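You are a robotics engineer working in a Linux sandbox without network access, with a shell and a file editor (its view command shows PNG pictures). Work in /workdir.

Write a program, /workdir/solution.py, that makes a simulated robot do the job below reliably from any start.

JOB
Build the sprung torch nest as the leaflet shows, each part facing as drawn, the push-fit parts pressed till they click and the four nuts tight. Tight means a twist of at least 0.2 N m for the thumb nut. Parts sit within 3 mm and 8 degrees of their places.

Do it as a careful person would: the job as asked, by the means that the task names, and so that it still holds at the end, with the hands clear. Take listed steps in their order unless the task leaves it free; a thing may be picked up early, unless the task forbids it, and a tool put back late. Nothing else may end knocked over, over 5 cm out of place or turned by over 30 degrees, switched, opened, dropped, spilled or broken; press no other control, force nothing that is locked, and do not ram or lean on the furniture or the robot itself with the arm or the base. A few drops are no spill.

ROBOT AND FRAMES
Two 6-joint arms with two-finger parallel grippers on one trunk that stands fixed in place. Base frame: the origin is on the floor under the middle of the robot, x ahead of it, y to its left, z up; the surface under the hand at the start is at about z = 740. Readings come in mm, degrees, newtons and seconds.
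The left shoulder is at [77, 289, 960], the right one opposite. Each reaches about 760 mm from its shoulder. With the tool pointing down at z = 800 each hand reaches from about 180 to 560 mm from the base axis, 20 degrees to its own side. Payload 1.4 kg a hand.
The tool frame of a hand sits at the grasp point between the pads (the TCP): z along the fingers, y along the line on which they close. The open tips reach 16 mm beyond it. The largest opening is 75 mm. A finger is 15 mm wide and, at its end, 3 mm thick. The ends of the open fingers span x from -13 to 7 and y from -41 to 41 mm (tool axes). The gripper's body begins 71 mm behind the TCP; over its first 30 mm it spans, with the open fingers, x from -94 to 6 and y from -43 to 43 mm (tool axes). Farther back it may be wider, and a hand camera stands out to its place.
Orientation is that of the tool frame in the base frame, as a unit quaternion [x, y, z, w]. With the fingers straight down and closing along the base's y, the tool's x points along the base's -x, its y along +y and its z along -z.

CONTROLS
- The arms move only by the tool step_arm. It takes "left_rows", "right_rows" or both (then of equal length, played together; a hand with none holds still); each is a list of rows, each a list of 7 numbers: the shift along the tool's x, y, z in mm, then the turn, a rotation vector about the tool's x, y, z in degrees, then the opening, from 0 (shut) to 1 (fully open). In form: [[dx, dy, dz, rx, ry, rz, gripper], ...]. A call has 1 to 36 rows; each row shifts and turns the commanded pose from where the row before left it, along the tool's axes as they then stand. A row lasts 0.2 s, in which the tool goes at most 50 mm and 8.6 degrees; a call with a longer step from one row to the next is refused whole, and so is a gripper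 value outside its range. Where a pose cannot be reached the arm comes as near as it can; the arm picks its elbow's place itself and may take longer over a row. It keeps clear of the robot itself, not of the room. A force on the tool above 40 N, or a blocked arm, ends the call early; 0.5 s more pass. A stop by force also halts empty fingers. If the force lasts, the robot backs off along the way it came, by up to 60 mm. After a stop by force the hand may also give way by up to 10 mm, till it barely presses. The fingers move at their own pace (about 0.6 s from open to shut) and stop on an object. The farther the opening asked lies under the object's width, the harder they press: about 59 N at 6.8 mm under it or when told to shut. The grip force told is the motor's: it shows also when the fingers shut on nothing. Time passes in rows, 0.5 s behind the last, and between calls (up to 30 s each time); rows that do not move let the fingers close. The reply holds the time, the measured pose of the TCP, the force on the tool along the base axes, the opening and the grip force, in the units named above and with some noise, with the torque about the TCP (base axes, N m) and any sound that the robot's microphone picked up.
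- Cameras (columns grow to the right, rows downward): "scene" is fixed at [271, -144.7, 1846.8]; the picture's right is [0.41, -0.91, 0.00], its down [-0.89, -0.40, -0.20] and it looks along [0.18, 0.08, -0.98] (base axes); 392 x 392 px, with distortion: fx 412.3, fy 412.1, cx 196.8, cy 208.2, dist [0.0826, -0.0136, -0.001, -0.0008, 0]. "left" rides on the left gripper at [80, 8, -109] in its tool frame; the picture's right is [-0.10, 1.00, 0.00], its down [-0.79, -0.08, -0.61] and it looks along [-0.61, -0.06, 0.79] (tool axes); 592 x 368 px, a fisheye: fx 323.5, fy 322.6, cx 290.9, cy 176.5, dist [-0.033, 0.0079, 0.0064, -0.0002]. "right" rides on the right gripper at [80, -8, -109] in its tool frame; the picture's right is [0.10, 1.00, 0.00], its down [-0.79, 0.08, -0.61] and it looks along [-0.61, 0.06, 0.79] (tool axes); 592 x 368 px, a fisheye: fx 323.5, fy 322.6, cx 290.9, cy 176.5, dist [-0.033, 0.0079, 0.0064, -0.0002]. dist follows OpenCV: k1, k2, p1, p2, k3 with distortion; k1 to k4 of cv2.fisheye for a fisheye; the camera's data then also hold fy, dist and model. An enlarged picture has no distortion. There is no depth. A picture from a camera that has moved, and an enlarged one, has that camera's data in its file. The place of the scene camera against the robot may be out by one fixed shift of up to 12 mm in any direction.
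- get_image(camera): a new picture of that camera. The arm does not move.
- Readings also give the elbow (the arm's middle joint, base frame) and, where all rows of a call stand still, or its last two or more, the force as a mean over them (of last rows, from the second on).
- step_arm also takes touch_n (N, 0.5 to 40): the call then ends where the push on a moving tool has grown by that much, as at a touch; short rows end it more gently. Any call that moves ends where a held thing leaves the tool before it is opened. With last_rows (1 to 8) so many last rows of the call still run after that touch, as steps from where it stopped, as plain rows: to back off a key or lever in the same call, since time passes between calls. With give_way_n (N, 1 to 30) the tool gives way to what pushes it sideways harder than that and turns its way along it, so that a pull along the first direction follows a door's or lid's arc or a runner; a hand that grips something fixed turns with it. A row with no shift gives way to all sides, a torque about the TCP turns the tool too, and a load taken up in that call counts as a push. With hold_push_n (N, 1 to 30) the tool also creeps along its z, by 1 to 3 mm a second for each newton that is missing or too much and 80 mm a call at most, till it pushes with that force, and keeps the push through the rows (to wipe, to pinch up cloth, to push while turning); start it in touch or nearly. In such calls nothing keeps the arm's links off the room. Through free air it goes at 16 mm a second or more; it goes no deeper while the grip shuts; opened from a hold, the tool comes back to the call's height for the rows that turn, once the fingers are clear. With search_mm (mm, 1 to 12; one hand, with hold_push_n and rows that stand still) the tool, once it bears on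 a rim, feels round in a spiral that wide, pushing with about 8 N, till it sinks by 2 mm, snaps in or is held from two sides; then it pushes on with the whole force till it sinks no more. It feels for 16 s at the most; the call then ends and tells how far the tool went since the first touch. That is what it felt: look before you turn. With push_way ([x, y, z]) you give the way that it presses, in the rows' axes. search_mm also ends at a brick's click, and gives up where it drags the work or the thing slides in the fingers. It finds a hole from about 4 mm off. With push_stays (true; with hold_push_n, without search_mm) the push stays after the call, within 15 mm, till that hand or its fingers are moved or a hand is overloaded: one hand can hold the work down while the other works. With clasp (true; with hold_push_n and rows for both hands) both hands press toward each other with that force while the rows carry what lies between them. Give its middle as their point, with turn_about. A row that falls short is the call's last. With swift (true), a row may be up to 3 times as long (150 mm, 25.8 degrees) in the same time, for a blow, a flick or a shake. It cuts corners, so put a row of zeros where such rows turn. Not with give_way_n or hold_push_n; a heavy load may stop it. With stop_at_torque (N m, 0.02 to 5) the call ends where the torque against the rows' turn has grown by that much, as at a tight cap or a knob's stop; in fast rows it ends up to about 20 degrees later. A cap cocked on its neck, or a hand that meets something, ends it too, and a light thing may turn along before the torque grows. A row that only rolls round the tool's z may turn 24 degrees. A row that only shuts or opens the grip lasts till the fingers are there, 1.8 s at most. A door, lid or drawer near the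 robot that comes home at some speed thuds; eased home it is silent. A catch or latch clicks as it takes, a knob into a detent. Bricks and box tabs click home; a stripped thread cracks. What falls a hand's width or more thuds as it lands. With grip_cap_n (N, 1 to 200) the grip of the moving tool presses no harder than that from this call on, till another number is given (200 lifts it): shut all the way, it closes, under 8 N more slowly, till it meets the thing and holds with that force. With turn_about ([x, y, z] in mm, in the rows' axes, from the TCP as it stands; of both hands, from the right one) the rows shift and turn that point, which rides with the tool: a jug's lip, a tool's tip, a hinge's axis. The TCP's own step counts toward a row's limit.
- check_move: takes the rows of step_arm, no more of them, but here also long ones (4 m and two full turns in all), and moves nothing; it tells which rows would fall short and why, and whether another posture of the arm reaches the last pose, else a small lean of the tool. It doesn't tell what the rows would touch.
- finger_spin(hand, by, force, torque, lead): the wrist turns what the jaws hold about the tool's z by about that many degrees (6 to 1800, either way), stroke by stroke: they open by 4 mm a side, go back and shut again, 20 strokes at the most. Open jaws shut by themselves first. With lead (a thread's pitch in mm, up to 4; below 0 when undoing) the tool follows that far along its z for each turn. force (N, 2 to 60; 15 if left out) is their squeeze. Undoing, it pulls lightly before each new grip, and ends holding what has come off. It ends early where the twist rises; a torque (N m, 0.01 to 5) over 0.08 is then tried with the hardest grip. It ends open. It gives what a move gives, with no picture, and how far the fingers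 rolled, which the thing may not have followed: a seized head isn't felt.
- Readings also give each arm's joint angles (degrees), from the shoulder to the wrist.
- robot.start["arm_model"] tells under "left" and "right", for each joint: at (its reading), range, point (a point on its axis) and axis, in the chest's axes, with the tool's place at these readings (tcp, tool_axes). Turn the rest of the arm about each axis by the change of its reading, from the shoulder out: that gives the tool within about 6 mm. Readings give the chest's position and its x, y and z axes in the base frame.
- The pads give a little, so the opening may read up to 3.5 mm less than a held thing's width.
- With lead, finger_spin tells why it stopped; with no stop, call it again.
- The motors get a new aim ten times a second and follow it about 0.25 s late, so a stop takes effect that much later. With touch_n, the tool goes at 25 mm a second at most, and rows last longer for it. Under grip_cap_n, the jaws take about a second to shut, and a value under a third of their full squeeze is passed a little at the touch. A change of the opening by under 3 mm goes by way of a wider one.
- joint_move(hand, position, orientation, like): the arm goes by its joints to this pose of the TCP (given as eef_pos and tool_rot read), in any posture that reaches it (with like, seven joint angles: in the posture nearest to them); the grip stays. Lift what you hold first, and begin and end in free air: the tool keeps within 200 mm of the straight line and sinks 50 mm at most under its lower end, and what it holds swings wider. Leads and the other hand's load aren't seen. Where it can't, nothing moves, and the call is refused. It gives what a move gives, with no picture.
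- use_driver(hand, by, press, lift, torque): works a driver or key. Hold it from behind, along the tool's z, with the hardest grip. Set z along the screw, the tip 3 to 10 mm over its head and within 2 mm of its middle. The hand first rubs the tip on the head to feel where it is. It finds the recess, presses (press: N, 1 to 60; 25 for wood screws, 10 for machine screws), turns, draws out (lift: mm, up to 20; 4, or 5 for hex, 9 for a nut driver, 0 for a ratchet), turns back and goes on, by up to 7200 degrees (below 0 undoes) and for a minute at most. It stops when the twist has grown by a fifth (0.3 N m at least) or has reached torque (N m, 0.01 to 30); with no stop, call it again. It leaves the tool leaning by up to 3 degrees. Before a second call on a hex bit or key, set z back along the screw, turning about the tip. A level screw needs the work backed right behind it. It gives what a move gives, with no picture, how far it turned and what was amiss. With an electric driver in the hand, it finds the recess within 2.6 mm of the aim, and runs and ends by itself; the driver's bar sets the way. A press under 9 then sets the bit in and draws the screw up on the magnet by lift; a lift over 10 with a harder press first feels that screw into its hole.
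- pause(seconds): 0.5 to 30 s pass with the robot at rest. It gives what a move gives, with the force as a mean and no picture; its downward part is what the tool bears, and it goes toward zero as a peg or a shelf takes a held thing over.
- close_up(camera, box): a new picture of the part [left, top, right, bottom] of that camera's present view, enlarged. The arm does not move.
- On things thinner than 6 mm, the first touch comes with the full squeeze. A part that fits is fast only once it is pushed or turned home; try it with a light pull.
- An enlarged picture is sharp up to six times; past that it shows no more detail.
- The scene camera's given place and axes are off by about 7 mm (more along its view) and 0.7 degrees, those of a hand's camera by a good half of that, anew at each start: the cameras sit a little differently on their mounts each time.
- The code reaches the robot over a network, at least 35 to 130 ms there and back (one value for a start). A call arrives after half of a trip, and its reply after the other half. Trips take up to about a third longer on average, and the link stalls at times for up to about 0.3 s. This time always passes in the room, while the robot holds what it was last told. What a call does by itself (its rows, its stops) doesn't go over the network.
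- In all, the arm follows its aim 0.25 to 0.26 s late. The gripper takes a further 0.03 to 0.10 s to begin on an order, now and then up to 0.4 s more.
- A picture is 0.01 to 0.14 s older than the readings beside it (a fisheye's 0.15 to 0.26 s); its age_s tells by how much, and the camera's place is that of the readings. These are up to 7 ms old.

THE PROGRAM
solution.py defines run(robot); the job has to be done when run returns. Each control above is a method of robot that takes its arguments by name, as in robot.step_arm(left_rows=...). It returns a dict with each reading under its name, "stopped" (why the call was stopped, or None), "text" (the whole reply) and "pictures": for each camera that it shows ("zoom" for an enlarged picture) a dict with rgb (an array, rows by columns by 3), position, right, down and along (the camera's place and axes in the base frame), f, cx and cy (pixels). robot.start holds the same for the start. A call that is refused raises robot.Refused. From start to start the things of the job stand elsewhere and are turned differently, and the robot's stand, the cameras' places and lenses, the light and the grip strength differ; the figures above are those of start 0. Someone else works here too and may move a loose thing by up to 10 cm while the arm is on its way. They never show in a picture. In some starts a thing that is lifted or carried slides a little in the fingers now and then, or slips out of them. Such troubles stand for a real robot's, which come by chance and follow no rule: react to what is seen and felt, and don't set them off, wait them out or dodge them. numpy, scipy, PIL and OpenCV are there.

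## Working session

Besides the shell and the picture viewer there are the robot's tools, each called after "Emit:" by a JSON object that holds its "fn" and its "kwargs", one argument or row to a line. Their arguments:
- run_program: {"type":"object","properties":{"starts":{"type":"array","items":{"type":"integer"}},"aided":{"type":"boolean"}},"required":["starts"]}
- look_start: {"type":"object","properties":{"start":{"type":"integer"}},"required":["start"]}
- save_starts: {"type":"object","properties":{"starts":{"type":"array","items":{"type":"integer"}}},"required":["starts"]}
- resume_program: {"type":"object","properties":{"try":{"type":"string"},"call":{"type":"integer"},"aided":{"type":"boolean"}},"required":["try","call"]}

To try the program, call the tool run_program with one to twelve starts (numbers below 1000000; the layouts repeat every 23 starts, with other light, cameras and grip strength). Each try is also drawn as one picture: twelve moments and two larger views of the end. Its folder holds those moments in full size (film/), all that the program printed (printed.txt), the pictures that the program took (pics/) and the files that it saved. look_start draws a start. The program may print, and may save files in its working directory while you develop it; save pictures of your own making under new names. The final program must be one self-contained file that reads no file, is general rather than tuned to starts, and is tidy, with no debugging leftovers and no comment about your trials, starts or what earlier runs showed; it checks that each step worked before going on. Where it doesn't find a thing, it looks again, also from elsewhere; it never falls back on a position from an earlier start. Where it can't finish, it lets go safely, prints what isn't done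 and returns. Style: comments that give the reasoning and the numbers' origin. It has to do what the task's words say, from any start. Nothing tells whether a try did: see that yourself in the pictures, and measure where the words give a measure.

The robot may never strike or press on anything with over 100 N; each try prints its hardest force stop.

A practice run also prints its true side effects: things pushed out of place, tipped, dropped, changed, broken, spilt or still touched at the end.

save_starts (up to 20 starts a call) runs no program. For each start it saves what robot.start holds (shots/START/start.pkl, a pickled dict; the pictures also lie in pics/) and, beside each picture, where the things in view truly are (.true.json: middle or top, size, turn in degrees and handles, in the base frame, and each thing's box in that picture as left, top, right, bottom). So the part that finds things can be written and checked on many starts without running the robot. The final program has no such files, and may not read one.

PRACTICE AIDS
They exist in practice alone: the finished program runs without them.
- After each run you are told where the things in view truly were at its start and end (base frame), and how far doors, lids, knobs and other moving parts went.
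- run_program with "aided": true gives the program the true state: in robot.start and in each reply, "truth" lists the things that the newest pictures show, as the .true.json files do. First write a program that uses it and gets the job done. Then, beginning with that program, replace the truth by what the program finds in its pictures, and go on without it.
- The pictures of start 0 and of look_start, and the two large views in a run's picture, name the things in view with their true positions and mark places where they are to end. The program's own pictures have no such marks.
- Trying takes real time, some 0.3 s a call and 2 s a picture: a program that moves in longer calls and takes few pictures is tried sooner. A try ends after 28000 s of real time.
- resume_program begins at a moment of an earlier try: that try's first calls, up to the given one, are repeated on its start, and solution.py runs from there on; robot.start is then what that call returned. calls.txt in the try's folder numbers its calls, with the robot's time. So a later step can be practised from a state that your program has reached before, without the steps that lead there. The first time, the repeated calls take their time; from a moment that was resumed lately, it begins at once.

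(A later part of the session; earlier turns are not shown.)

View /workdir/v/a.png

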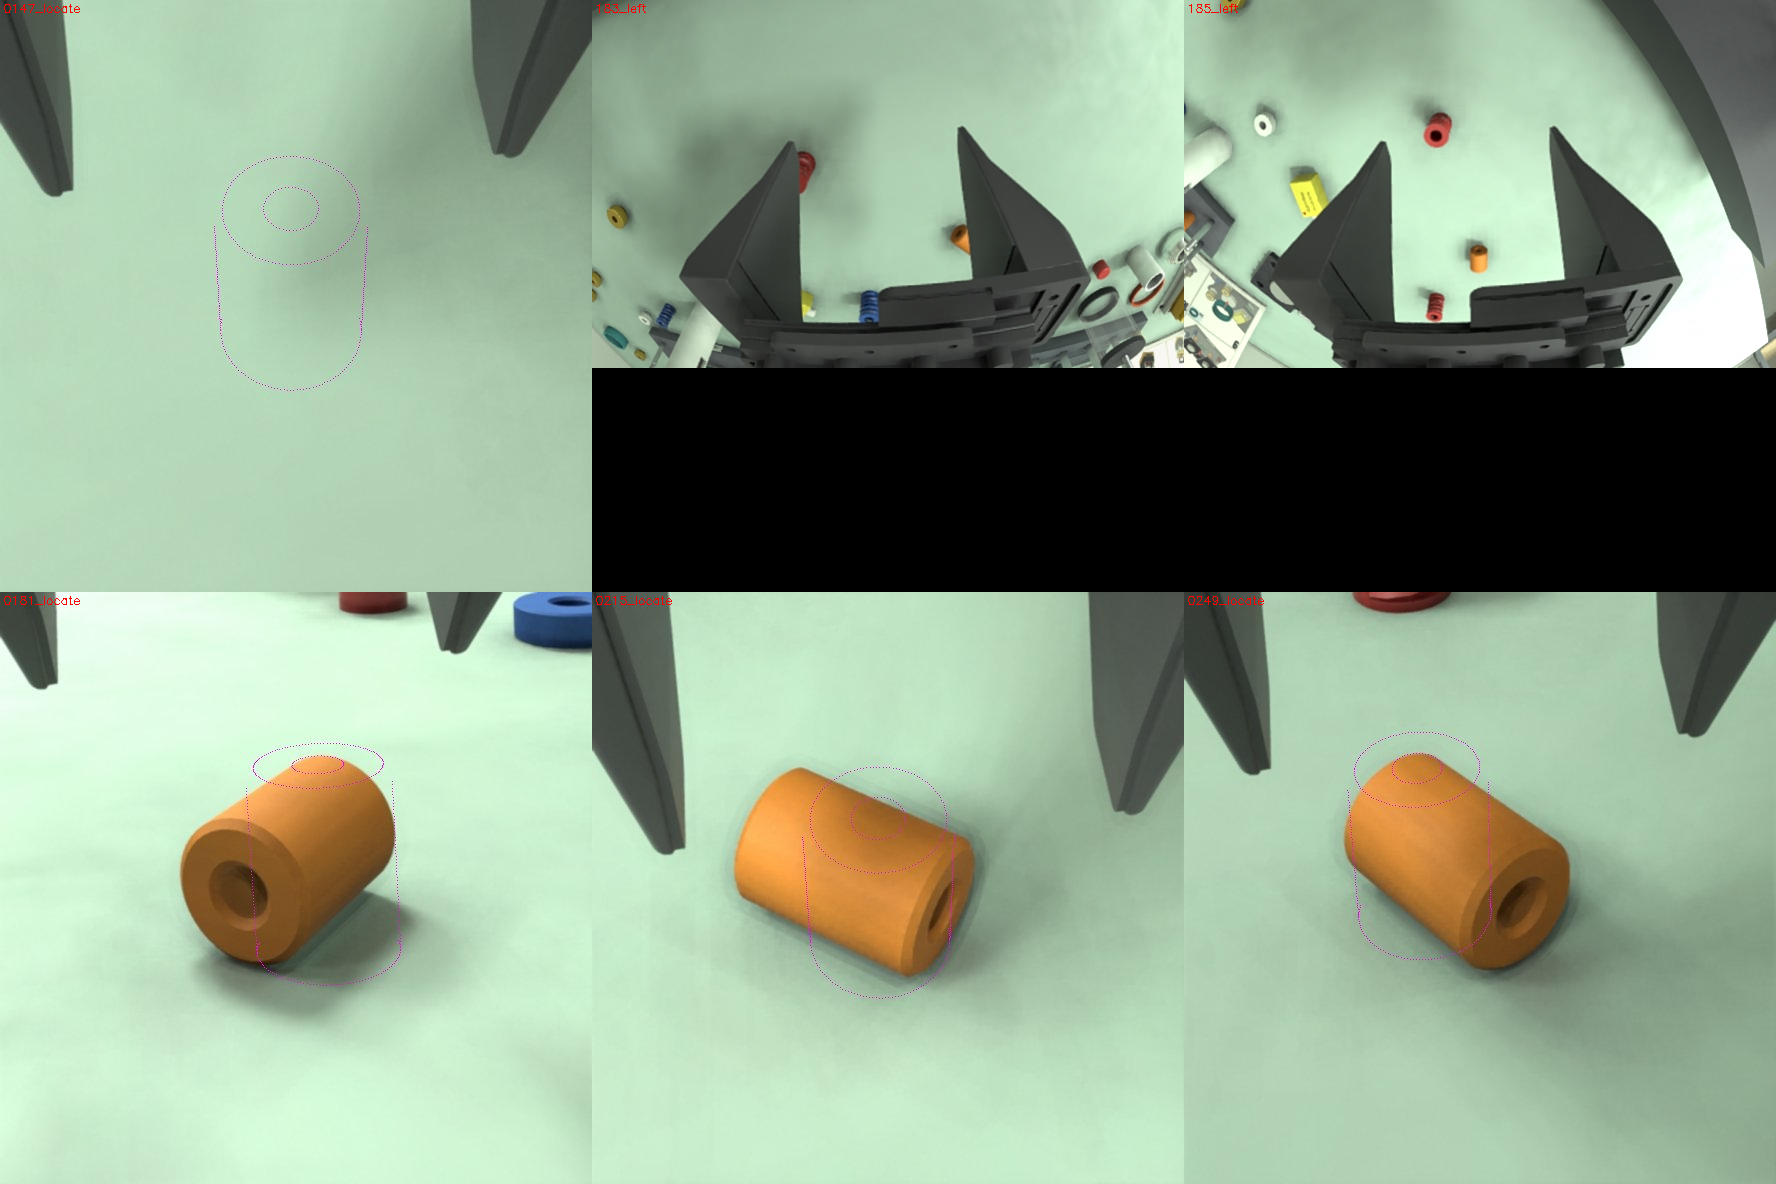

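```bash
cd /workdir; wc -l src/*; cat src/70_see.py
```

```text
    80 src/10_geom.py
   155 src/20_shape.py
   140 src/25_parts.py
   176 src/30_view.py
   168 src/40_kin.py
   217 src/50_arm.py
   430 src/60_world.py
   527 src/70_see.py
   519 src/80_work.py
    14 src/90_run.py
  2426 total
# ---------------------------------------------------------------- finding things

def likeness(hues, hue):
    """How well colours match a part's, 0 to 1. A colour is given against the bench's as the
    logarithms of red over green, of blue over green, and of green."""
    red, blue, bright = np.moveaxis(hues, -1, 0)
    if hue is None:                     # white: 0.06 redder than the mint bench, and no darker
        return np.clip((red - 0.02) / 0.025, 0, 1) * np.clip((bright + 0.25) / 0.2, 0, 1) * (red < 0.2) * (blue > -0.08)
    off = np.abs(wrap(np.degrees(np.arctan2(blue, red)) - hue))
    band = 7 if -90 < hue < -60 else 14         # brass and yellow lie only 10 degrees apart
    return np.clip((np.hypot(red, blue) - 0.12) / 0.15, 0, 1) * np.clip(2 - 2 * off / band, 0, 1)


def bareness(hues):
    return np.clip((0.05 - hues[..., 0]) / 0.02, 0, 1) * (np.hypot(hues[..., 0], hues[..., 1]) < 0.1)


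def log_colours(view):
    L = np.log(view.rgb + 8)
    return np.dstack([L[..., 0] - L[..., 1], L[..., 2] - L[..., 1], L[..., 1]])


class Shot:
    """A hand camera's whole picture, with the posture in which it was taken."""

    def __init__(self, arm, pic):
        self.arm, self.q, self.view = arm, arm.q.copy(), View(pic)
        self.fingers = gripper_shape(arm.width), inv(arm.mount())
        self.veil = np.where(self.view.silhouette(*self.fingers, 5), 0, 1e4).astype(np.float32)     # how far each pixel can see

    def camera(self, x=None):
        return self.arm.tool(self.q, x) @ self.arm.mount(x)

    def read(self, P, image):
        """An image's values where these points of the room show, and which of them do show."""
        Y = apply(inv(self.camera()), P)
        u = self.view.pixel(Y)
        shown = self.view.inside(u) & (Y[..., 2] > 20) & (View.sample(self.veil, u) > np.linalg.norm(Y, axis=-1))
        return View.sample(image, u), shown

    def shows(self, shape, T):
        """The share of a thing's edges that lie in the picture and not behind the hand."""
        return self.read(apply(T, shape.edges[::20, :3]), self.view.rgb)[1].mean()

    def hues(self):
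        """Colours against the bench's, which fills most of the space in front of the robot.
        Brightness is taken against the bench nearby, as lamps and shadows vary it."""
        hues = log_colours(self.view)
        values, shown = self.read(plane(300, 700, -300, 300, 12, 0), hues)
        hues -= np.median(values[shown], 0)
        bare = ((np.hypot(hues[..., 0], hues[..., 1]) < 0.05) & (hues[..., 2] > -0.5)).astype(np.float32)
        hues[..., 2] -= cv2.GaussianBlur(hues[..., 2] * bare, (0, 0), 15) / (cv2.GaussianBlur(bare, (0, 0), 15) + 0.01)
        return hues

    def search(self, shape, T, span, cover=(), scales=(1,), best=2):
        """The best fit of a large thing that may be far from T."""
        fits, cover = [], [self.fingers] + [(s, inv(self.camera()) @ W) for s, W in cover]
        for scale in scales:
            start = inv(self.camera()) @ T
            start[:3, 3] *= scale
            fits += [refine([self.view], shape, S, [30, 30, 30, 6, 6, 6], cover, 8) for S in slide(self.view, shape, start, span, cover, best)]
        return max(fits, key=lambda f: f.share)


def plane(x0, x1, y0, y1, step, height):
    X, Y = np.meshgrid(np.arange(x0, x1, step), np.arange(y0, y1, step), indexing="ij")
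    return np.stack([X, Y, np.full(X.shape, TABLE + height)], -1)


class Map:
    """The bench from above as a set of pictures shows it, as far as the arms reach."""
    CELL = 4.0
    AREA = (200, 840, -540, 440, CELL)

    def __init__(self, shots):
        self.shots, self.grid = shots, plane(*self.AREA, 0)
        self.hues, self.layers = [s.hues() for s in shots], {}

    def hide(self, shape, T):
        """What lies behind a large thing is unknown, not absent."""
        for shot in self.shots:
            S = inv(shot.camera()) @ T
            nearest = np.linalg.norm(apply(S, np.vstack(shape.skins)), axis=1).min()
            np.minimum(shot.veil, nearest, out=shot.veil, where=shot.view.silhouette(shape, S, 2))
        self.layers = {}

    def layer(self, height, measure):
        """The mean of a measure of colour over the pictures that show each cell; near ones count more."""
        if height not in self.layers:
            P = self.grid + UP * height
            reads = [s.read(P, hues) for s, hues in zip(self.shots, self.hues)]
            self.layers[height] = [(values, shown * 300 ** 2 / ((P - s.camera()[:3, 3]) ** 2).sum(-1))
                                   for s, (values, shown) in zip(self.shots, reads)]
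        seen = self.layers[height]
        return (sum(measure(values) * w for values, w in seen) / (sum(w for _, w in seen) + 0.15)).astype(np.float32)

    def mean_over(self, layer, inside):
        """The layer's mean over the region inside(x, y) round each cell."""
        k = np.arange(-38, 39) * self.CELL
        region = inside(*np.meshgrid(k, k, indexing="ij")).astype(np.float32)
        return cv2.filter2D(layer, -1, region / region.sum(), borderType=cv2.BORDER_CONSTANT)

    @staticmethod
    def peaks(score, apart, most):
        tops = np.argwhere(score >= cv2.dilate(score, np.ones((apart, apart))))
        return sorted(map(tuple, tops), key=lambda k: -score[k])[:most]

    def slabs(self, most):
        """Likely poses of the base and the plate: dark oblongs with bright bench round them."""
        dark = self.layer(8, lambda hues: np.clip(-(hues[..., 2] + 0.35) / 0.15, -1, 1))
        yaws, scores = np.arange(0, 180, 6), []
        for yaw in np.radians(yaws):
            def out(x, y):
                return np.maximum(np.abs(x * math.cos(yaw) + y * math.sin(yaw)) - 105, np.abs(y * math.cos(yaw) - x * math.sin(yaw)) - 50)
            scores.append(self.mean_over(dark, lambda x, y: out(x, y) < 0) - self.mean_over(dark, lambda x, y: np.abs(out(x, y) - 24) < 12))
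        scores = np.array(scores)
        return [pose(self.grid[k], yaw=yaws[scores[(slice(None), *k)].argmax()]) for k in self.peaks(scores.max(0), 19, most)]

    def candidates(self, kind):
        """Likely places of a small part, best first: its colour stands there at all its heights,
        has bare bench round it and has the part's outline."""
        r, white = min(kind.radius, np.nanmin(kind.widths) / 2 + 2), kind.hue is None
        inner = r - 7 if kind is RING else 0
        heights = {TUBE: (12, 22, 45, 70), BUSH: (12,), SWITCH: (6, 12)}.get(kind, [z for z in (6, 12, 22) if z < kind.height])
        layers = [self.layer(z, lambda hues: likeness(hues, kind.hue)) for z in heights]
        score = np.min([self.mean_over(m, lambda x, y: (np.hypot(x, y) >= inner) & (np.hypot(x, y) <= r)) for m in layers], 0)

        def round_about(layer, way=0, wide=180):
            return self.mean_over(layer, lambda x, y: (np.abs(np.hypot(x, y) - kind.radius - 13) < 6)
                                  & (np.abs(wrap(np.degrees(np.arctan2(y, x)) - way)) <= wide))
        # A wall or a neighbour may fill a quarter of the surroundings.
        alike = np.sort([round_about(layers[0], way, 23) for way in range(0, 360, 45)], 0)[:6].mean(0)
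        bare = round_about(self.layer(6, bareness)) / (round_about(self.layer(6, lambda hues: 1)) + 0.01)
        score = (score - alike * (1.5 if kind is BUSH else 0.5)) * np.clip((bare - 0.15) / 0.3, 0, 1)
        # The look-alikes (another kit's caps and washers, the walls, the leaflet) match by a little less than this.
        least = {RED: 0.68, BLUE: 0.68, RING: 0.6, TUBE: 0.52, BUSH: 0.61}.get(kind, 0.3)
        found = [((self.edge_match if white else self.colour_match)(kind, pose(self.grid[k])), k)
                 for k in self.peaks(score, 1 + 2 * int(kind.radius / 3), len(kind.seats) + 4 + 7 * white) if score[k] > (0.3 if white else 0.18)]
        log(kind.name, [(round(float(m), 2), round(float(score[k]), 2), self.grid[k][:2]) for m, k in found])  #D
        return [pose(self.grid[k]) for match, k in sorted(found, key=lambda c: -c[0] ** 2 * score[c[1]]) if match > least]

    def showing(self, kind, T):
        """The pictures in which a part at T would show, nearest first, each with its pose, its pixels and the hidden ones."""
        for shot, hues in sorted(zip(self.shots, self.hues), key=lambda pair: norm((pair[0].camera() - T)[:3, 3])):
            S = inv(shot.camera()) @ T
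            mask, hidden = shot.view.silhouette(kind.shape, S), shot.veil < norm(apply(S, UP * kind.height / 2))
            if mask.sum() >= 60 and (mask & hidden).sum() < 0.25 * mask.sum():
                yield shot, hues, S, mask, hidden

    def edge_match(self, kind, T):
        """The share of a white part's edges that the best two pictures show; its colour is also the walls'."""
        shares = []
        for shot, _, S, _, _ in itertools.islice((s for s in self.showing(kind, T) if s[0].shows(kind.shape, T) > 0.6), 4):
            near = slide(shot.view, kind.shape, S, 8, [shot.fingers])[0]
            shares.append(refine([shot.view], kind.shape, near, [8, 8, 2, 1, 1, 0.1], [shot.fingers], 2, S).share)
        return float(np.mean(sorted(shares + [0.35])[-2:]))

    def colour_match(self, kind, T):
        """The intersection over the union of a part's outline with its colour, in the best three pictures."""
        scores = []
        for shot, hues, _, mask, hidden in self.showing(kind, T):
            x, y, w, h = cv2.boundingRect(mask.astype(np.uint8))
            window = np.s_[max(0, y - 7):y + h + 7, max(0, x - 7):x + w + 7]
            colour = ((likeness(hues[window], kind.hue) > 0.4) & ~hidden[window]).astype(np.float32)
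            common = cv2.matchTemplate(colour, mask[y:y + h, x:x + w].astype(np.float32), cv2.TM_CCORR).max()
            scores.append(common / (mask.sum() + colour.sum() - common))
        return float(np.mean(sorted(scores)[-3:])) if scores else 0.3


class Eyes:
    # Viewpoints for the left hand (place, heading, tilt), mirrored for the right. They stay 190 mm over
    # the bench and no farther out than the shoulders, as nothing is known yet of walls or tall things.
    TOUR = [((300, 240, 950), 0, 3), ((480, 240, 965), 0, 15), ((430, 170, 930), -45, 25), ((490, 60, 965), -15, 22), ((330, 50, 950), -15, 8)]
    DETOUR = [((275, 110, 930), -15, -8), ((400, 130, 930), 45, 8), ((510, 150, 930), 25, 20), ((515, 240, 930), -15, 14),
              ((420, 270, 935), -30, 0), ((330, 250, 930), -70, 0)]

    def __init__(self, robot, arms, bench, go):
        self.robot, self.arms, self.bench, self.belief, self.go = robot, arms, bench, bench.belief, go
        self.lens = {arm: View(robot.start["pictures"][arm.side]) for arm in arms}

    def shot(self, arm):
        return Shot(arm, arm.listen(self.robot.get_image(camera=arm.side))["pictures"][arm.side])

    def zoom(self, arm, P, margin):
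        """An enlarged picture of these points of the room; 100 pixels give the most detail there is."""
        lens = self.lens[arm]
        u = lens.pixel(apply(inv(arm.camera()), P))
        side = int(np.clip(np.ptp(u, axis=0).max() + 2 * margin, 100, lens.size[1]))
        left, top = np.clip((u.min(0) + u.max(0) - side) / 2, 0, lens.size - side).astype(int).tolist()
        return View(arm.listen(self.robot.close_up(camera=arm.side, box=[left, top, left + side, top + side]))["pictures"]["zoom"])

    def cover(self, arm, skip=None, held=None, grip=None):
        """What may stand in front of a thing, in the camera's frame."""
        C = inv(arm.camera())
        others = [(shape, C @ T) for shape, T in self.bench.standing(held) if shape is not skip[0] or norm((T - skip[1])[:3, 3]) > 10]
        others = [(shape, T) for shape, T in others if norm(T[:3, 3]) < norm((C @ skip[1])[:3, 3]) + 130]
        return others + [(gripper_shape(arm.width), inv(arm.mount()))] + ([(held.kind.shape, inv(arm.mount()) @ grip)] if held else [])

    def tour(self, views):
        shots = []
        for arm, side in zip(self.arms, (1, -1)):
            for (x, y, z), heading, tilt in views:
                self.go(arm, pose((x, side * y, z), attitude(side * heading, tilt)), arm.FULL)
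                shots.append(self.shot(arm))
        return shots

    def survey(self):
        """Calibrates both arms and finds the kit."""
        for arm in self.arms:
            view, fingers, T = self.lens[arm], gripper_shape(arm.width), inv(arm.mount())
            fits = [refine([view], fingers, S, [5, 5, 5, 0.3, 0.3, 0.3], (), 8, T) for S in slide(view, fingers, T, 35, (), 4)]
            self.belief.learn(lambda x: inv(arm.mount(x)), max(fits, key=lambda f: f.share))
        shots = self.tour(self.TOUR)
        if not self.calibrate(shots):
            shots += self.tour(self.DETOUR)
            if not self.calibrate(shots):
                raise Trouble("the nest base is not to be seen")
        self.find_front(shots)
        if not self.take_stock(shots):
            self.take_stock(shots + self.tour(self.DETOUR))

    def survey_again(self, near=None):
        """Finds the nest and the loose parts anew, after something was not where it had been, near this point."""
        shots = []
        for arm, T in [] if near is None else self.bench.viewpoints(near)[:3]:
            self.go(arm, T, arm.FULL)
            shots.append(self.shot(arm))
        shots += self.tour(self.TOUR)
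        self.find_nest(shots)
        known = [t for t in self.bench.things if not t.fitted]
        self.bench.things[:] = [t for t in self.bench.things if t.fitted]
        if not self.take_stock(shots, known):
            self.take_stock(shots + self.tour(self.DETOUR))

    def find_nest(self, shots):
        """Looks for the nest where it was, then up to 110 mm round about."""
        shape, W = self.bench.nest, self.belief.base()
        shots = sorted(shots, key=lambda s: -s.shows(shape, W))[:2]
        for moves in [(0, 0, 0)], itertools.product((-75, 0, 75), (-75, 0, 75), (-15, 0, 15)):
            fits = []
            for x, y, yaw in moves:
                B = W @ pose((x, y, 0), yaw=yaw)
                cover = [(t.kind.shape, B @ t.T) for t in self.bench.things if t.fitted and t not in self.bench.members]
                fits += [(shot, shot.search(shape, B, 45, cover, best=1)) for shot in shots]
            shot, fit = max(fits, key=lambda f: f[1].share * f[0].shows(shape, f[0].camera() @ f[1].T))
            B = shot.camera() @ fit.T
            log('nest', round(fit.share, 2), mmdeg(inv(W) @ B))  #D
            # The plate hides many of the base's edges, so a poorer match counts if it lies where the nest was.
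            if fit.share > min(0.5, 0.3 + 0.01 * norm((B - W)[:3, 3])):
                self.belief.put_base(B, (5, 5, 0.03))
                return

    def learn_base(self, shot, fit, gate=40.0):
< truncated lines 266-315 >
...values[-8:]]))
            scores.append(max(ratios) if ratios else 1.4)       # a side not seen may well be the one
        log('front', scores)  #D
        if scores[1] > scores[0]:
            self.belief.x[50] += math.pi

    def find_plate(self, chart):
        """Looks for it on the bench and then, as it may have slipped out of the fingers there, on the nest."""
        B, fits = self.belief.base(), []
        for T in chart.slabs(3):
            if norm((T - B)[:3, 3]) > 80:
                for shot in sorted(chart.shots, key=lambda s: -s.shows(PLATE.shape, T) / norm(s.camera()[:3, 3] - T[:3, 3]) ** 0.5)[:2]:
                    fits += [(shot, shot.search(PLATE.shape, T @ pose(yaw=a), 12, best=1)) for a in (0, 180)]
        shot, fit = max(fits, key=lambda f: f[1].share, default=(None, Fit(None)))
        if fit.share < 0.45:
            for shot, x, y, z, yaw in itertools.product(chart.shots[:2], (-60, 0, 60), (-60, 0, 60), (45, POST_TOP), (-14, 0, 14)):
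                fits.append((shot, shot.search(PLATE.shape, B @ pose((x, y, z), yaw=yaw), 45, best=1)))
            fits = [(shot, tip_plate(shot.view, fit, [shot.fingers])) for shot, fit in sorted(fits, key=lambda f: -f[1].share)[:12]]
            shot, fit = max(fits, key=lambda f: f[1].share)
            log('plate on nest', np.array([f.share for _, f in fits]))  #D
            if fit.share < 0.5:
                return []
        return [lying(shot.camera() @ fit.T @ pose(yaw=0 if big_boss_side(shot.view, fit.T) > 0 else 180))]

    def take_stock(self, shots, known=()):
        """Enters the parts that these pictures show and that aren't listed yet. Those known from
        before stay where they were unless the pictures show enough others. True if none is missing."""
        chart, things = Map(shots), self.bench.things
        for shape, T in self.bench.standing():
            chart.hide(shape, T)
        for kind in (PLATE, TUBE, RING, SENSOR, SWITCH, BUFFER, RED, BLUE, NUT, BUSH):      # large ones hide small ones
            missing = len(kind.seats) - sum(t.kind is kind for t in things)
            found = [Thing(kind, T) for T in ([] if not missing else self.find_plate(chart) if kind is PLATE else chart.candidates(kind))]
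            for thing in found + [t for t in known if t.kind is kind]:
                T = thing.T
                if missing and (self.bench.gaps(T[None, :3, 3] + UP * 12)[0] > 8 or T[2, 3] > TABLE + 10 or kind is PLATE):
                    things.append(thing)
                    thing.looked_at |= kind is PLATE
                    missing -= 1
                    if kind.radius > 19:
                        chart.hide(kind.shape, T)
        self.bench.fence_in()
        self.bench.sorted_out = False
        log('stock', [(t.kind.name, t.T[:2, 3]) for t in things])  #D
        return len(things) == sum(len(kind.seats) for kind in LEAFLET)

    def locate(self, arm, thing):
        """Measures a loose thing that the hand hovers over. False if it isn't where it should be."""
        kind, C = thing.kind, arm.camera()
        prior, cover = inv(C) @ thing.T, self.cover(arm, (kind.shape, thing.T))
        if kind is PLATE:
            view = self.shot(arm).view
        else:
            view = self.zoom(arm, apply(thing.T, np.vstack(kind.shape.skins)), 38)
        span = 34 * view.focal[0] / View.BARE
        slack, fits = [15, 15, 3, 1, 1, 10 if kind in (SWITCH, SENSOR, PLATE) else 0.1], []
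        yaws = range(0, 360, 15) if kind in (SWITCH, SENSOR) and not thing.looked_at else (0,)
        for scales in (1,), (0.95, 1.05), (0.9, 1.1):       # from a new posture, the distance may be out by a tenth
            turned = [pose(scale * prior[:3, 3], prior[:3, :3]) @ pose(yaw=yaw) for yaw in yaws for scale in scales]
            starts = sorted(((*slide(view, kind.shape, T, span, cover[-1:], 1, True, 18)[0], T) for T in turned), key=lambda s: -s[1])
            fits += [refine([view], kind.shape, S, slack, cover, 4, pose(prior[:3, 3], T[:3, :3])) for S, _, T in starts[:8]]
            fit = max(fits, key=lambda f: f.share)
            if fit.share > 0.8:
                break
        lead = 0
        if kind in (SWITCH, SENSOR):    # their cases look alike from both ends; the roller or the connector decides
            turned = refine([view], kind.shape, fit.T @ pose(yaw=180), slack, cover, 2)
            lead = fit.share - turned.share + thing.lead * thing.looked_at
            lead += lamp(view, fit.T) - lamp(view, turned.T) if kind is SENSOR else 0
            log('  facing', round(fit.share, 2), round(turned.share, 2), round(lead, 2))  #D
            fit = fit if lead > 0 else turned
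        fit = tip_plate(view, fit, cover[-1:]) if kind is PLATE else fit
        W = C @ fit.T
        log('locate', kind.name, np.array([f.share for f in fits]), W[:3, 3] - thing.T[:3, 3], 'z', round(W[2, 3] - TABLE, 1), 'yaw', round(yaw_of(W)), 'lean', round(lean_of(W), 1))  #D
        show('locate', view, [(kind.shape, fit.T, cover)], dict(kind=kind.name, C=C, prior=prior, T=fit.T, width=arm.width, mount=arm.mount()))  #D
        if kind is PLATE and fit.share > 0.55 and lying(W) is W:
            thing.T, thing.looked_at = W, True
            return True
        # A neighbour of another size fits only poorly, or above or below the bench.
        if fit.share < 0.4 + 0.004 * norm((W - thing.T)[:3, 3]) or abs(W[2, 3] - thing.T[2, 3]) > 8 or lean_of(W) > 5:
            return False
        thing.T = pose(W[:3, 3], yaw=yaw_of(W) if kind in (SWITCH, SENSOR, PLATE) else yaw_of(thing.T))
        thing.looked_at, thing.lead = True, abs(lead)
        return True

    def inspect(self, thing):
        """Measures a loose thing from high above, where the tube's slot shows whichever way it faces. False if it isn't found."""
        kind, votes, edges = thing.kind, np.zeros(360), thing.kind.shape.edges[:, :3]
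        for arm, T in self.bench.viewpoints(thing.T[:3, 3] + UP * 0.55 * kind.height)[:4]:
            self.go(arm, T, arm.FULL)
            thing.looked_at = False
            if not self.locate(arm, thing):
                continue
            if kind is not TUBE:
                return True
            view, prior = self.zoom(arm, apply(thing.T, edges[edges[:, 2] > 100]), 10), inv(arm.camera()) @ thing.T
            fits = [refine([view], kind.shape, S, [5, 5, 5, 1, 1, 0.1], (), 1.5) for S in [prior] + slide(view, kind.shape, prior, 24, (), 2)]
            votes += np.roll(notches(view, max(fits, key=lambda f: f.share).T), round(yaw_of(thing.T)))
            best = votes.argmax()
            rival = np.roll(votes, -best)[12:-12].max()
            log('slot', best, round(votes[best], 1), round(rival, 1))  #D
            if votes[best] > 4 + 2.5 * rival:
                thing.T = pose(thing.T[:3, 3], yaw=best)
                return True
        return False

    def in_hand(self, arm, thing, grip, views=None, touching=False):
        """Where the held thing sits in the tool's frame; it may have slid between the pads."""
        kind, M = thing.kind, inv(arm.mount())
        views = views or [self.shot(arm).view if kind is PLATE else self.zoom(arm, apply(arm.tool() @ grip, np.vstack(kind.shape.skins)), 12)]
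        cover, prior = [(gripper_shape(arm.width), M)], M @ grip
        if kind is PLATE:
            fit = find_near(views[-1], kind.shape, prior, [10, 10, 10, 4, 4, 4], cover)
        else:
            fits = []
            for slid in np.arange(0, kind.height / 3, 6):       # the longer the part, the farther it can slide along the fingers
                starts = [middle := shifted(prior, slid * M[:3, 2])]
                for scale in (0.97, 1, 1.03):
                    starts += slide(views[0], kind.shape, pose(scale * middle[:3, 3], prior[:3, :3]), 9 * views[0].focal[0] / View.BARE, cover, 2, steps=14)
                # The part stood upright when it was grasped, which tells its lean better than a grazing view does.
                # Only the tube is long enough to show the lean that comes with a slide.
                lean, reach = (3, 5) if slid and kind is TUBE else (0.5, 2)
                fits += [refine(views, kind.shape, S, [3, 3, 3, lean, lean, 0.5], cover, reach, middle) for S in starts]
                fit = max(fits, key=lambda f: f.share - 0.012 * min(10, norm((f.T - prior)[:3, 3])))
                if fit.share > 0.62:
                    break
            # A socket's edges spoil the measure of distance, so the old one stands unless the part has slid.
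            if touching and norm(np.cross(unit(prior[:3, 3]), fit.T[:3, 3])) < 1.2:
                fit.T[:3, 3] *= norm(prior[:3, 3]) / norm(fit.T[:3, 3])
        log('in hand', kind.name, round(fit.share, 2), mmdeg(inv(grip) @ inv(M) @ fit.T))  #D
        show('hand', views[0], [(kind.shape, fit.T, cover)], dict(kind=kind.name, C=arm.camera(), prior=M @ grip, T=fit.T, width=arm.width, mount=arm.mount()))  #D
        return inv(M) @ fit.T if fit.share > 0.35 else None

    def sight(self, arm, spot, held=None, grip=None, touching=False):
        """Measures the nest from where the hand is, with a close look at these points of it.
        Gives the pictures and the held thing's pose in the tool's frame."""
        arm.rest()
        shot, W, shape = self.shot(arm), self.belief.base(), self.bench.nest
        P = apply(W, spot)
        if held and held.kind is not PLATE:
            skin = np.vstack(held.kind.shape.skins)
            P = np.vstack([P, apply(arm.tool() @ grip, skin[skin[:, 2] < 40])])
        views = [self.zoom(arm, P, 12), shot.view]
        if held:
            grip = self.in_hand(arm, held, grip, views if held.kind.radius > 19 else views[:1], touching)
            if grip is None:
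                raise Missing(f"the {held.kind.name} is not as it was between the fingers")
        cover, prior = self.cover(arm, (shape, W), held, grip), inv(arm.camera()) @ W
        slack, plate = [6, 6, 4, 1.5, 1.5, 1.5], self.bench.seated(PLATE, PLATE.seats[0])
        if held and held.kind is PLATE: log('  edges', len(shot.view.trace(shape, prior, cover)[0]))  #D
        if held and held.kind is PLATE and len(shot.view.trace(shape, prior, cover)[0]) < 30:
            return views, grip          # the plate hides the base, so the last measure stands
        if plate and plate.home and plate not in self.bench.members:
            # Of the base, only the posts' ends show now. The plate isn't centred yet, but leads to them within 2 mm.
            lid = find_near(shot.view, PLATE.shape, prior @ plate.T, slack, self.cover(arm, (PLATE.shape, W @ plate.T), held, grip))
            starts, slack = [lid.T @ inv(plate.T)], [2, 2, 1, 0.5, 0.5, 1]
        else:
            starts = [prior, find_near(shot.view, shape, prior, slack, cover).T]
        fit = max((refine(views, shape, S, slack, cover, reach, starts[0]) for S in starts for reach in (1.2, 3, 5)), key=lambda f: f.share)
        log('sight', round(fit.share, 2), mmdeg(inv(prior) @ fit.T))  #D
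        show('sight', views[1], [(shape, fit.T, cover)], dict(T=fit.T)); show('sightz', views[0], [(shape, fit.T, cover)])  #D
        # Dark edges on dark leave a true match as low as 0.35; a false one that good lies farther off.
        if fit.share < 0.3 + 0.01 * norm((fit.T - prior)[:3, 3]):
            raise Missing("the nest is not where it was")
        self.belief.loosen(0.3, 0.1)
        self.learn_base(shot, fit, math.inf)
        log('  surprise', round(self.belief.surprise), mmdeg(inv(inv(arm.camera()) @ self.belief.base()) @ fit.T))  #D
        return views, grip

    def examine(self, arm, thing):
        """How far a fitted part is from where it should be, as a pose in its own frame; None if it isn't there."""
        kind = thing.kind
        views, _ = self.sight(arm, apply(thing.T, np.vstack(kind.shape.skins)))
        views = views if kind.radius > 19 else views[:1]
        prior, cover = inv(arm.camera()) @ self.bench.where(thing), self.cover(arm, (kind.shape, self.bench.where(thing)))
        fits = []
        for aside in (1.5 if kind is PLATE else 0.4, 2.0):      # at first the post or socket is trusted to centre it
            for z in (0, -2, 2, 4, 6.5):
                S = prior @ pose(UP * z)
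                S = slide(views[0], kind.shape, S, 6 * views[0].focal[0] / View.BARE, cover, steps=14)[0] if aside == 2 else S
                fits.append(refine(views, kind.shape, S, [aside, aside, 4, 1, 1, 0.1 if kind.round else 1.5], cover, 2.5, prior))
            fit = max(fits, key=lambda f: f.share)
            if fit.share > 0.6:
                break
        log('examine', kind.name, round(fit.share, 2), mmdeg(inv(prior) @ fit.T))  #D
        show('examine', views[0], [(kind.shape, fit.T, cover)], dict(kind=kind.name, C=arm.camera(), prior=prior, T=fit.T, width=arm.width, mount=arm.mount()))  #D
        return inv(prior) @ fit.T if fit.share > 0.4 else None


def tip_plate(view, fit, cover):
    """A plate that has slipped may lie with one edge on something, so a poor fit is tried anew with more and more lean."""
    for _ in range(4):
        if fit.share < 0.55:
            starts = [fit.T @ pose(UP * 12, turn(np.radians([x, y, 0]))) @ pose(-UP * 12) for x, y in ((0, 0), (8, 0), (-8, 0), (0, 6), (0, -6))]
            fit = max([fit] + [refine([view], PLATE.shape, S, [15, 15, 15, 12, 12, 10], cover, 10) for S in starts], key=lambda f: f.share)
    return fit


def lying(W):
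    """The pose of a plate that was seen at W: flat on the bench, unless it is off that by more than a far look errs."""
    return W if lean_of(W) > 4 or W[2, 3] > TABLE + 14 else pose((*W[:2, 3], TABLE), yaw=yaw_of(W))


def big_boss_side(view, T):
    """Positive if the plate's wider boss is at +x of its pose T: only it is bright 19.5 mm from its middle."""
    a = np.linspace(0, 2 * math.pi, 24, endpoint=False)
    ring = np.c_[19.5 * np.cos(a), 19.5 * np.sin(a), np.full(24, 16.5)]
    right, left = (View.sample(view.tint, view.pixel(apply(T, ring + [x, 0, 0])))[:, 0] for x in (52, -52))
    return np.percentile(right, 30) - np.percentile(left, 30)


def lamp(view, T):
    """How red the sensor's yellow top is where its pose T puts the lamp, beside the connector's end."""
    rgb = View.sample(view.rgb, view.pixel(apply(T, plane(-11.5, -6, -17.5, -12, 0.5, 17.2 - TABLE))))
    return np.percentile((rgb[..., 0] - rgb[..., 1]) / (rgb[..., 0] + rgb[..., 1] + 16), 90)


def notches(view, T):
    """For each whole degree of the tube's turn from its pose T, how well the rim shows the slot there:
    the rim's even colour breaks off and comes back 35 degrees on."""
    a = np.radians(np.arange(360))
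    rim = np.mean([View.sample(view.tint, view.pixel(apply(T, np.c_[r * np.sin(a), -r * np.cos(a), np.full(360, TUBE_TOP)])))
                   for r in (18.8, 19.3, 19.8)], 0)
    step = np.linalg.norm(np.roll(rim, -2, 0) - np.roll(rim, 2, 0), axis=1)
    return np.sqrt(np.roll(step, 17) * np.roll(step, -17))
```

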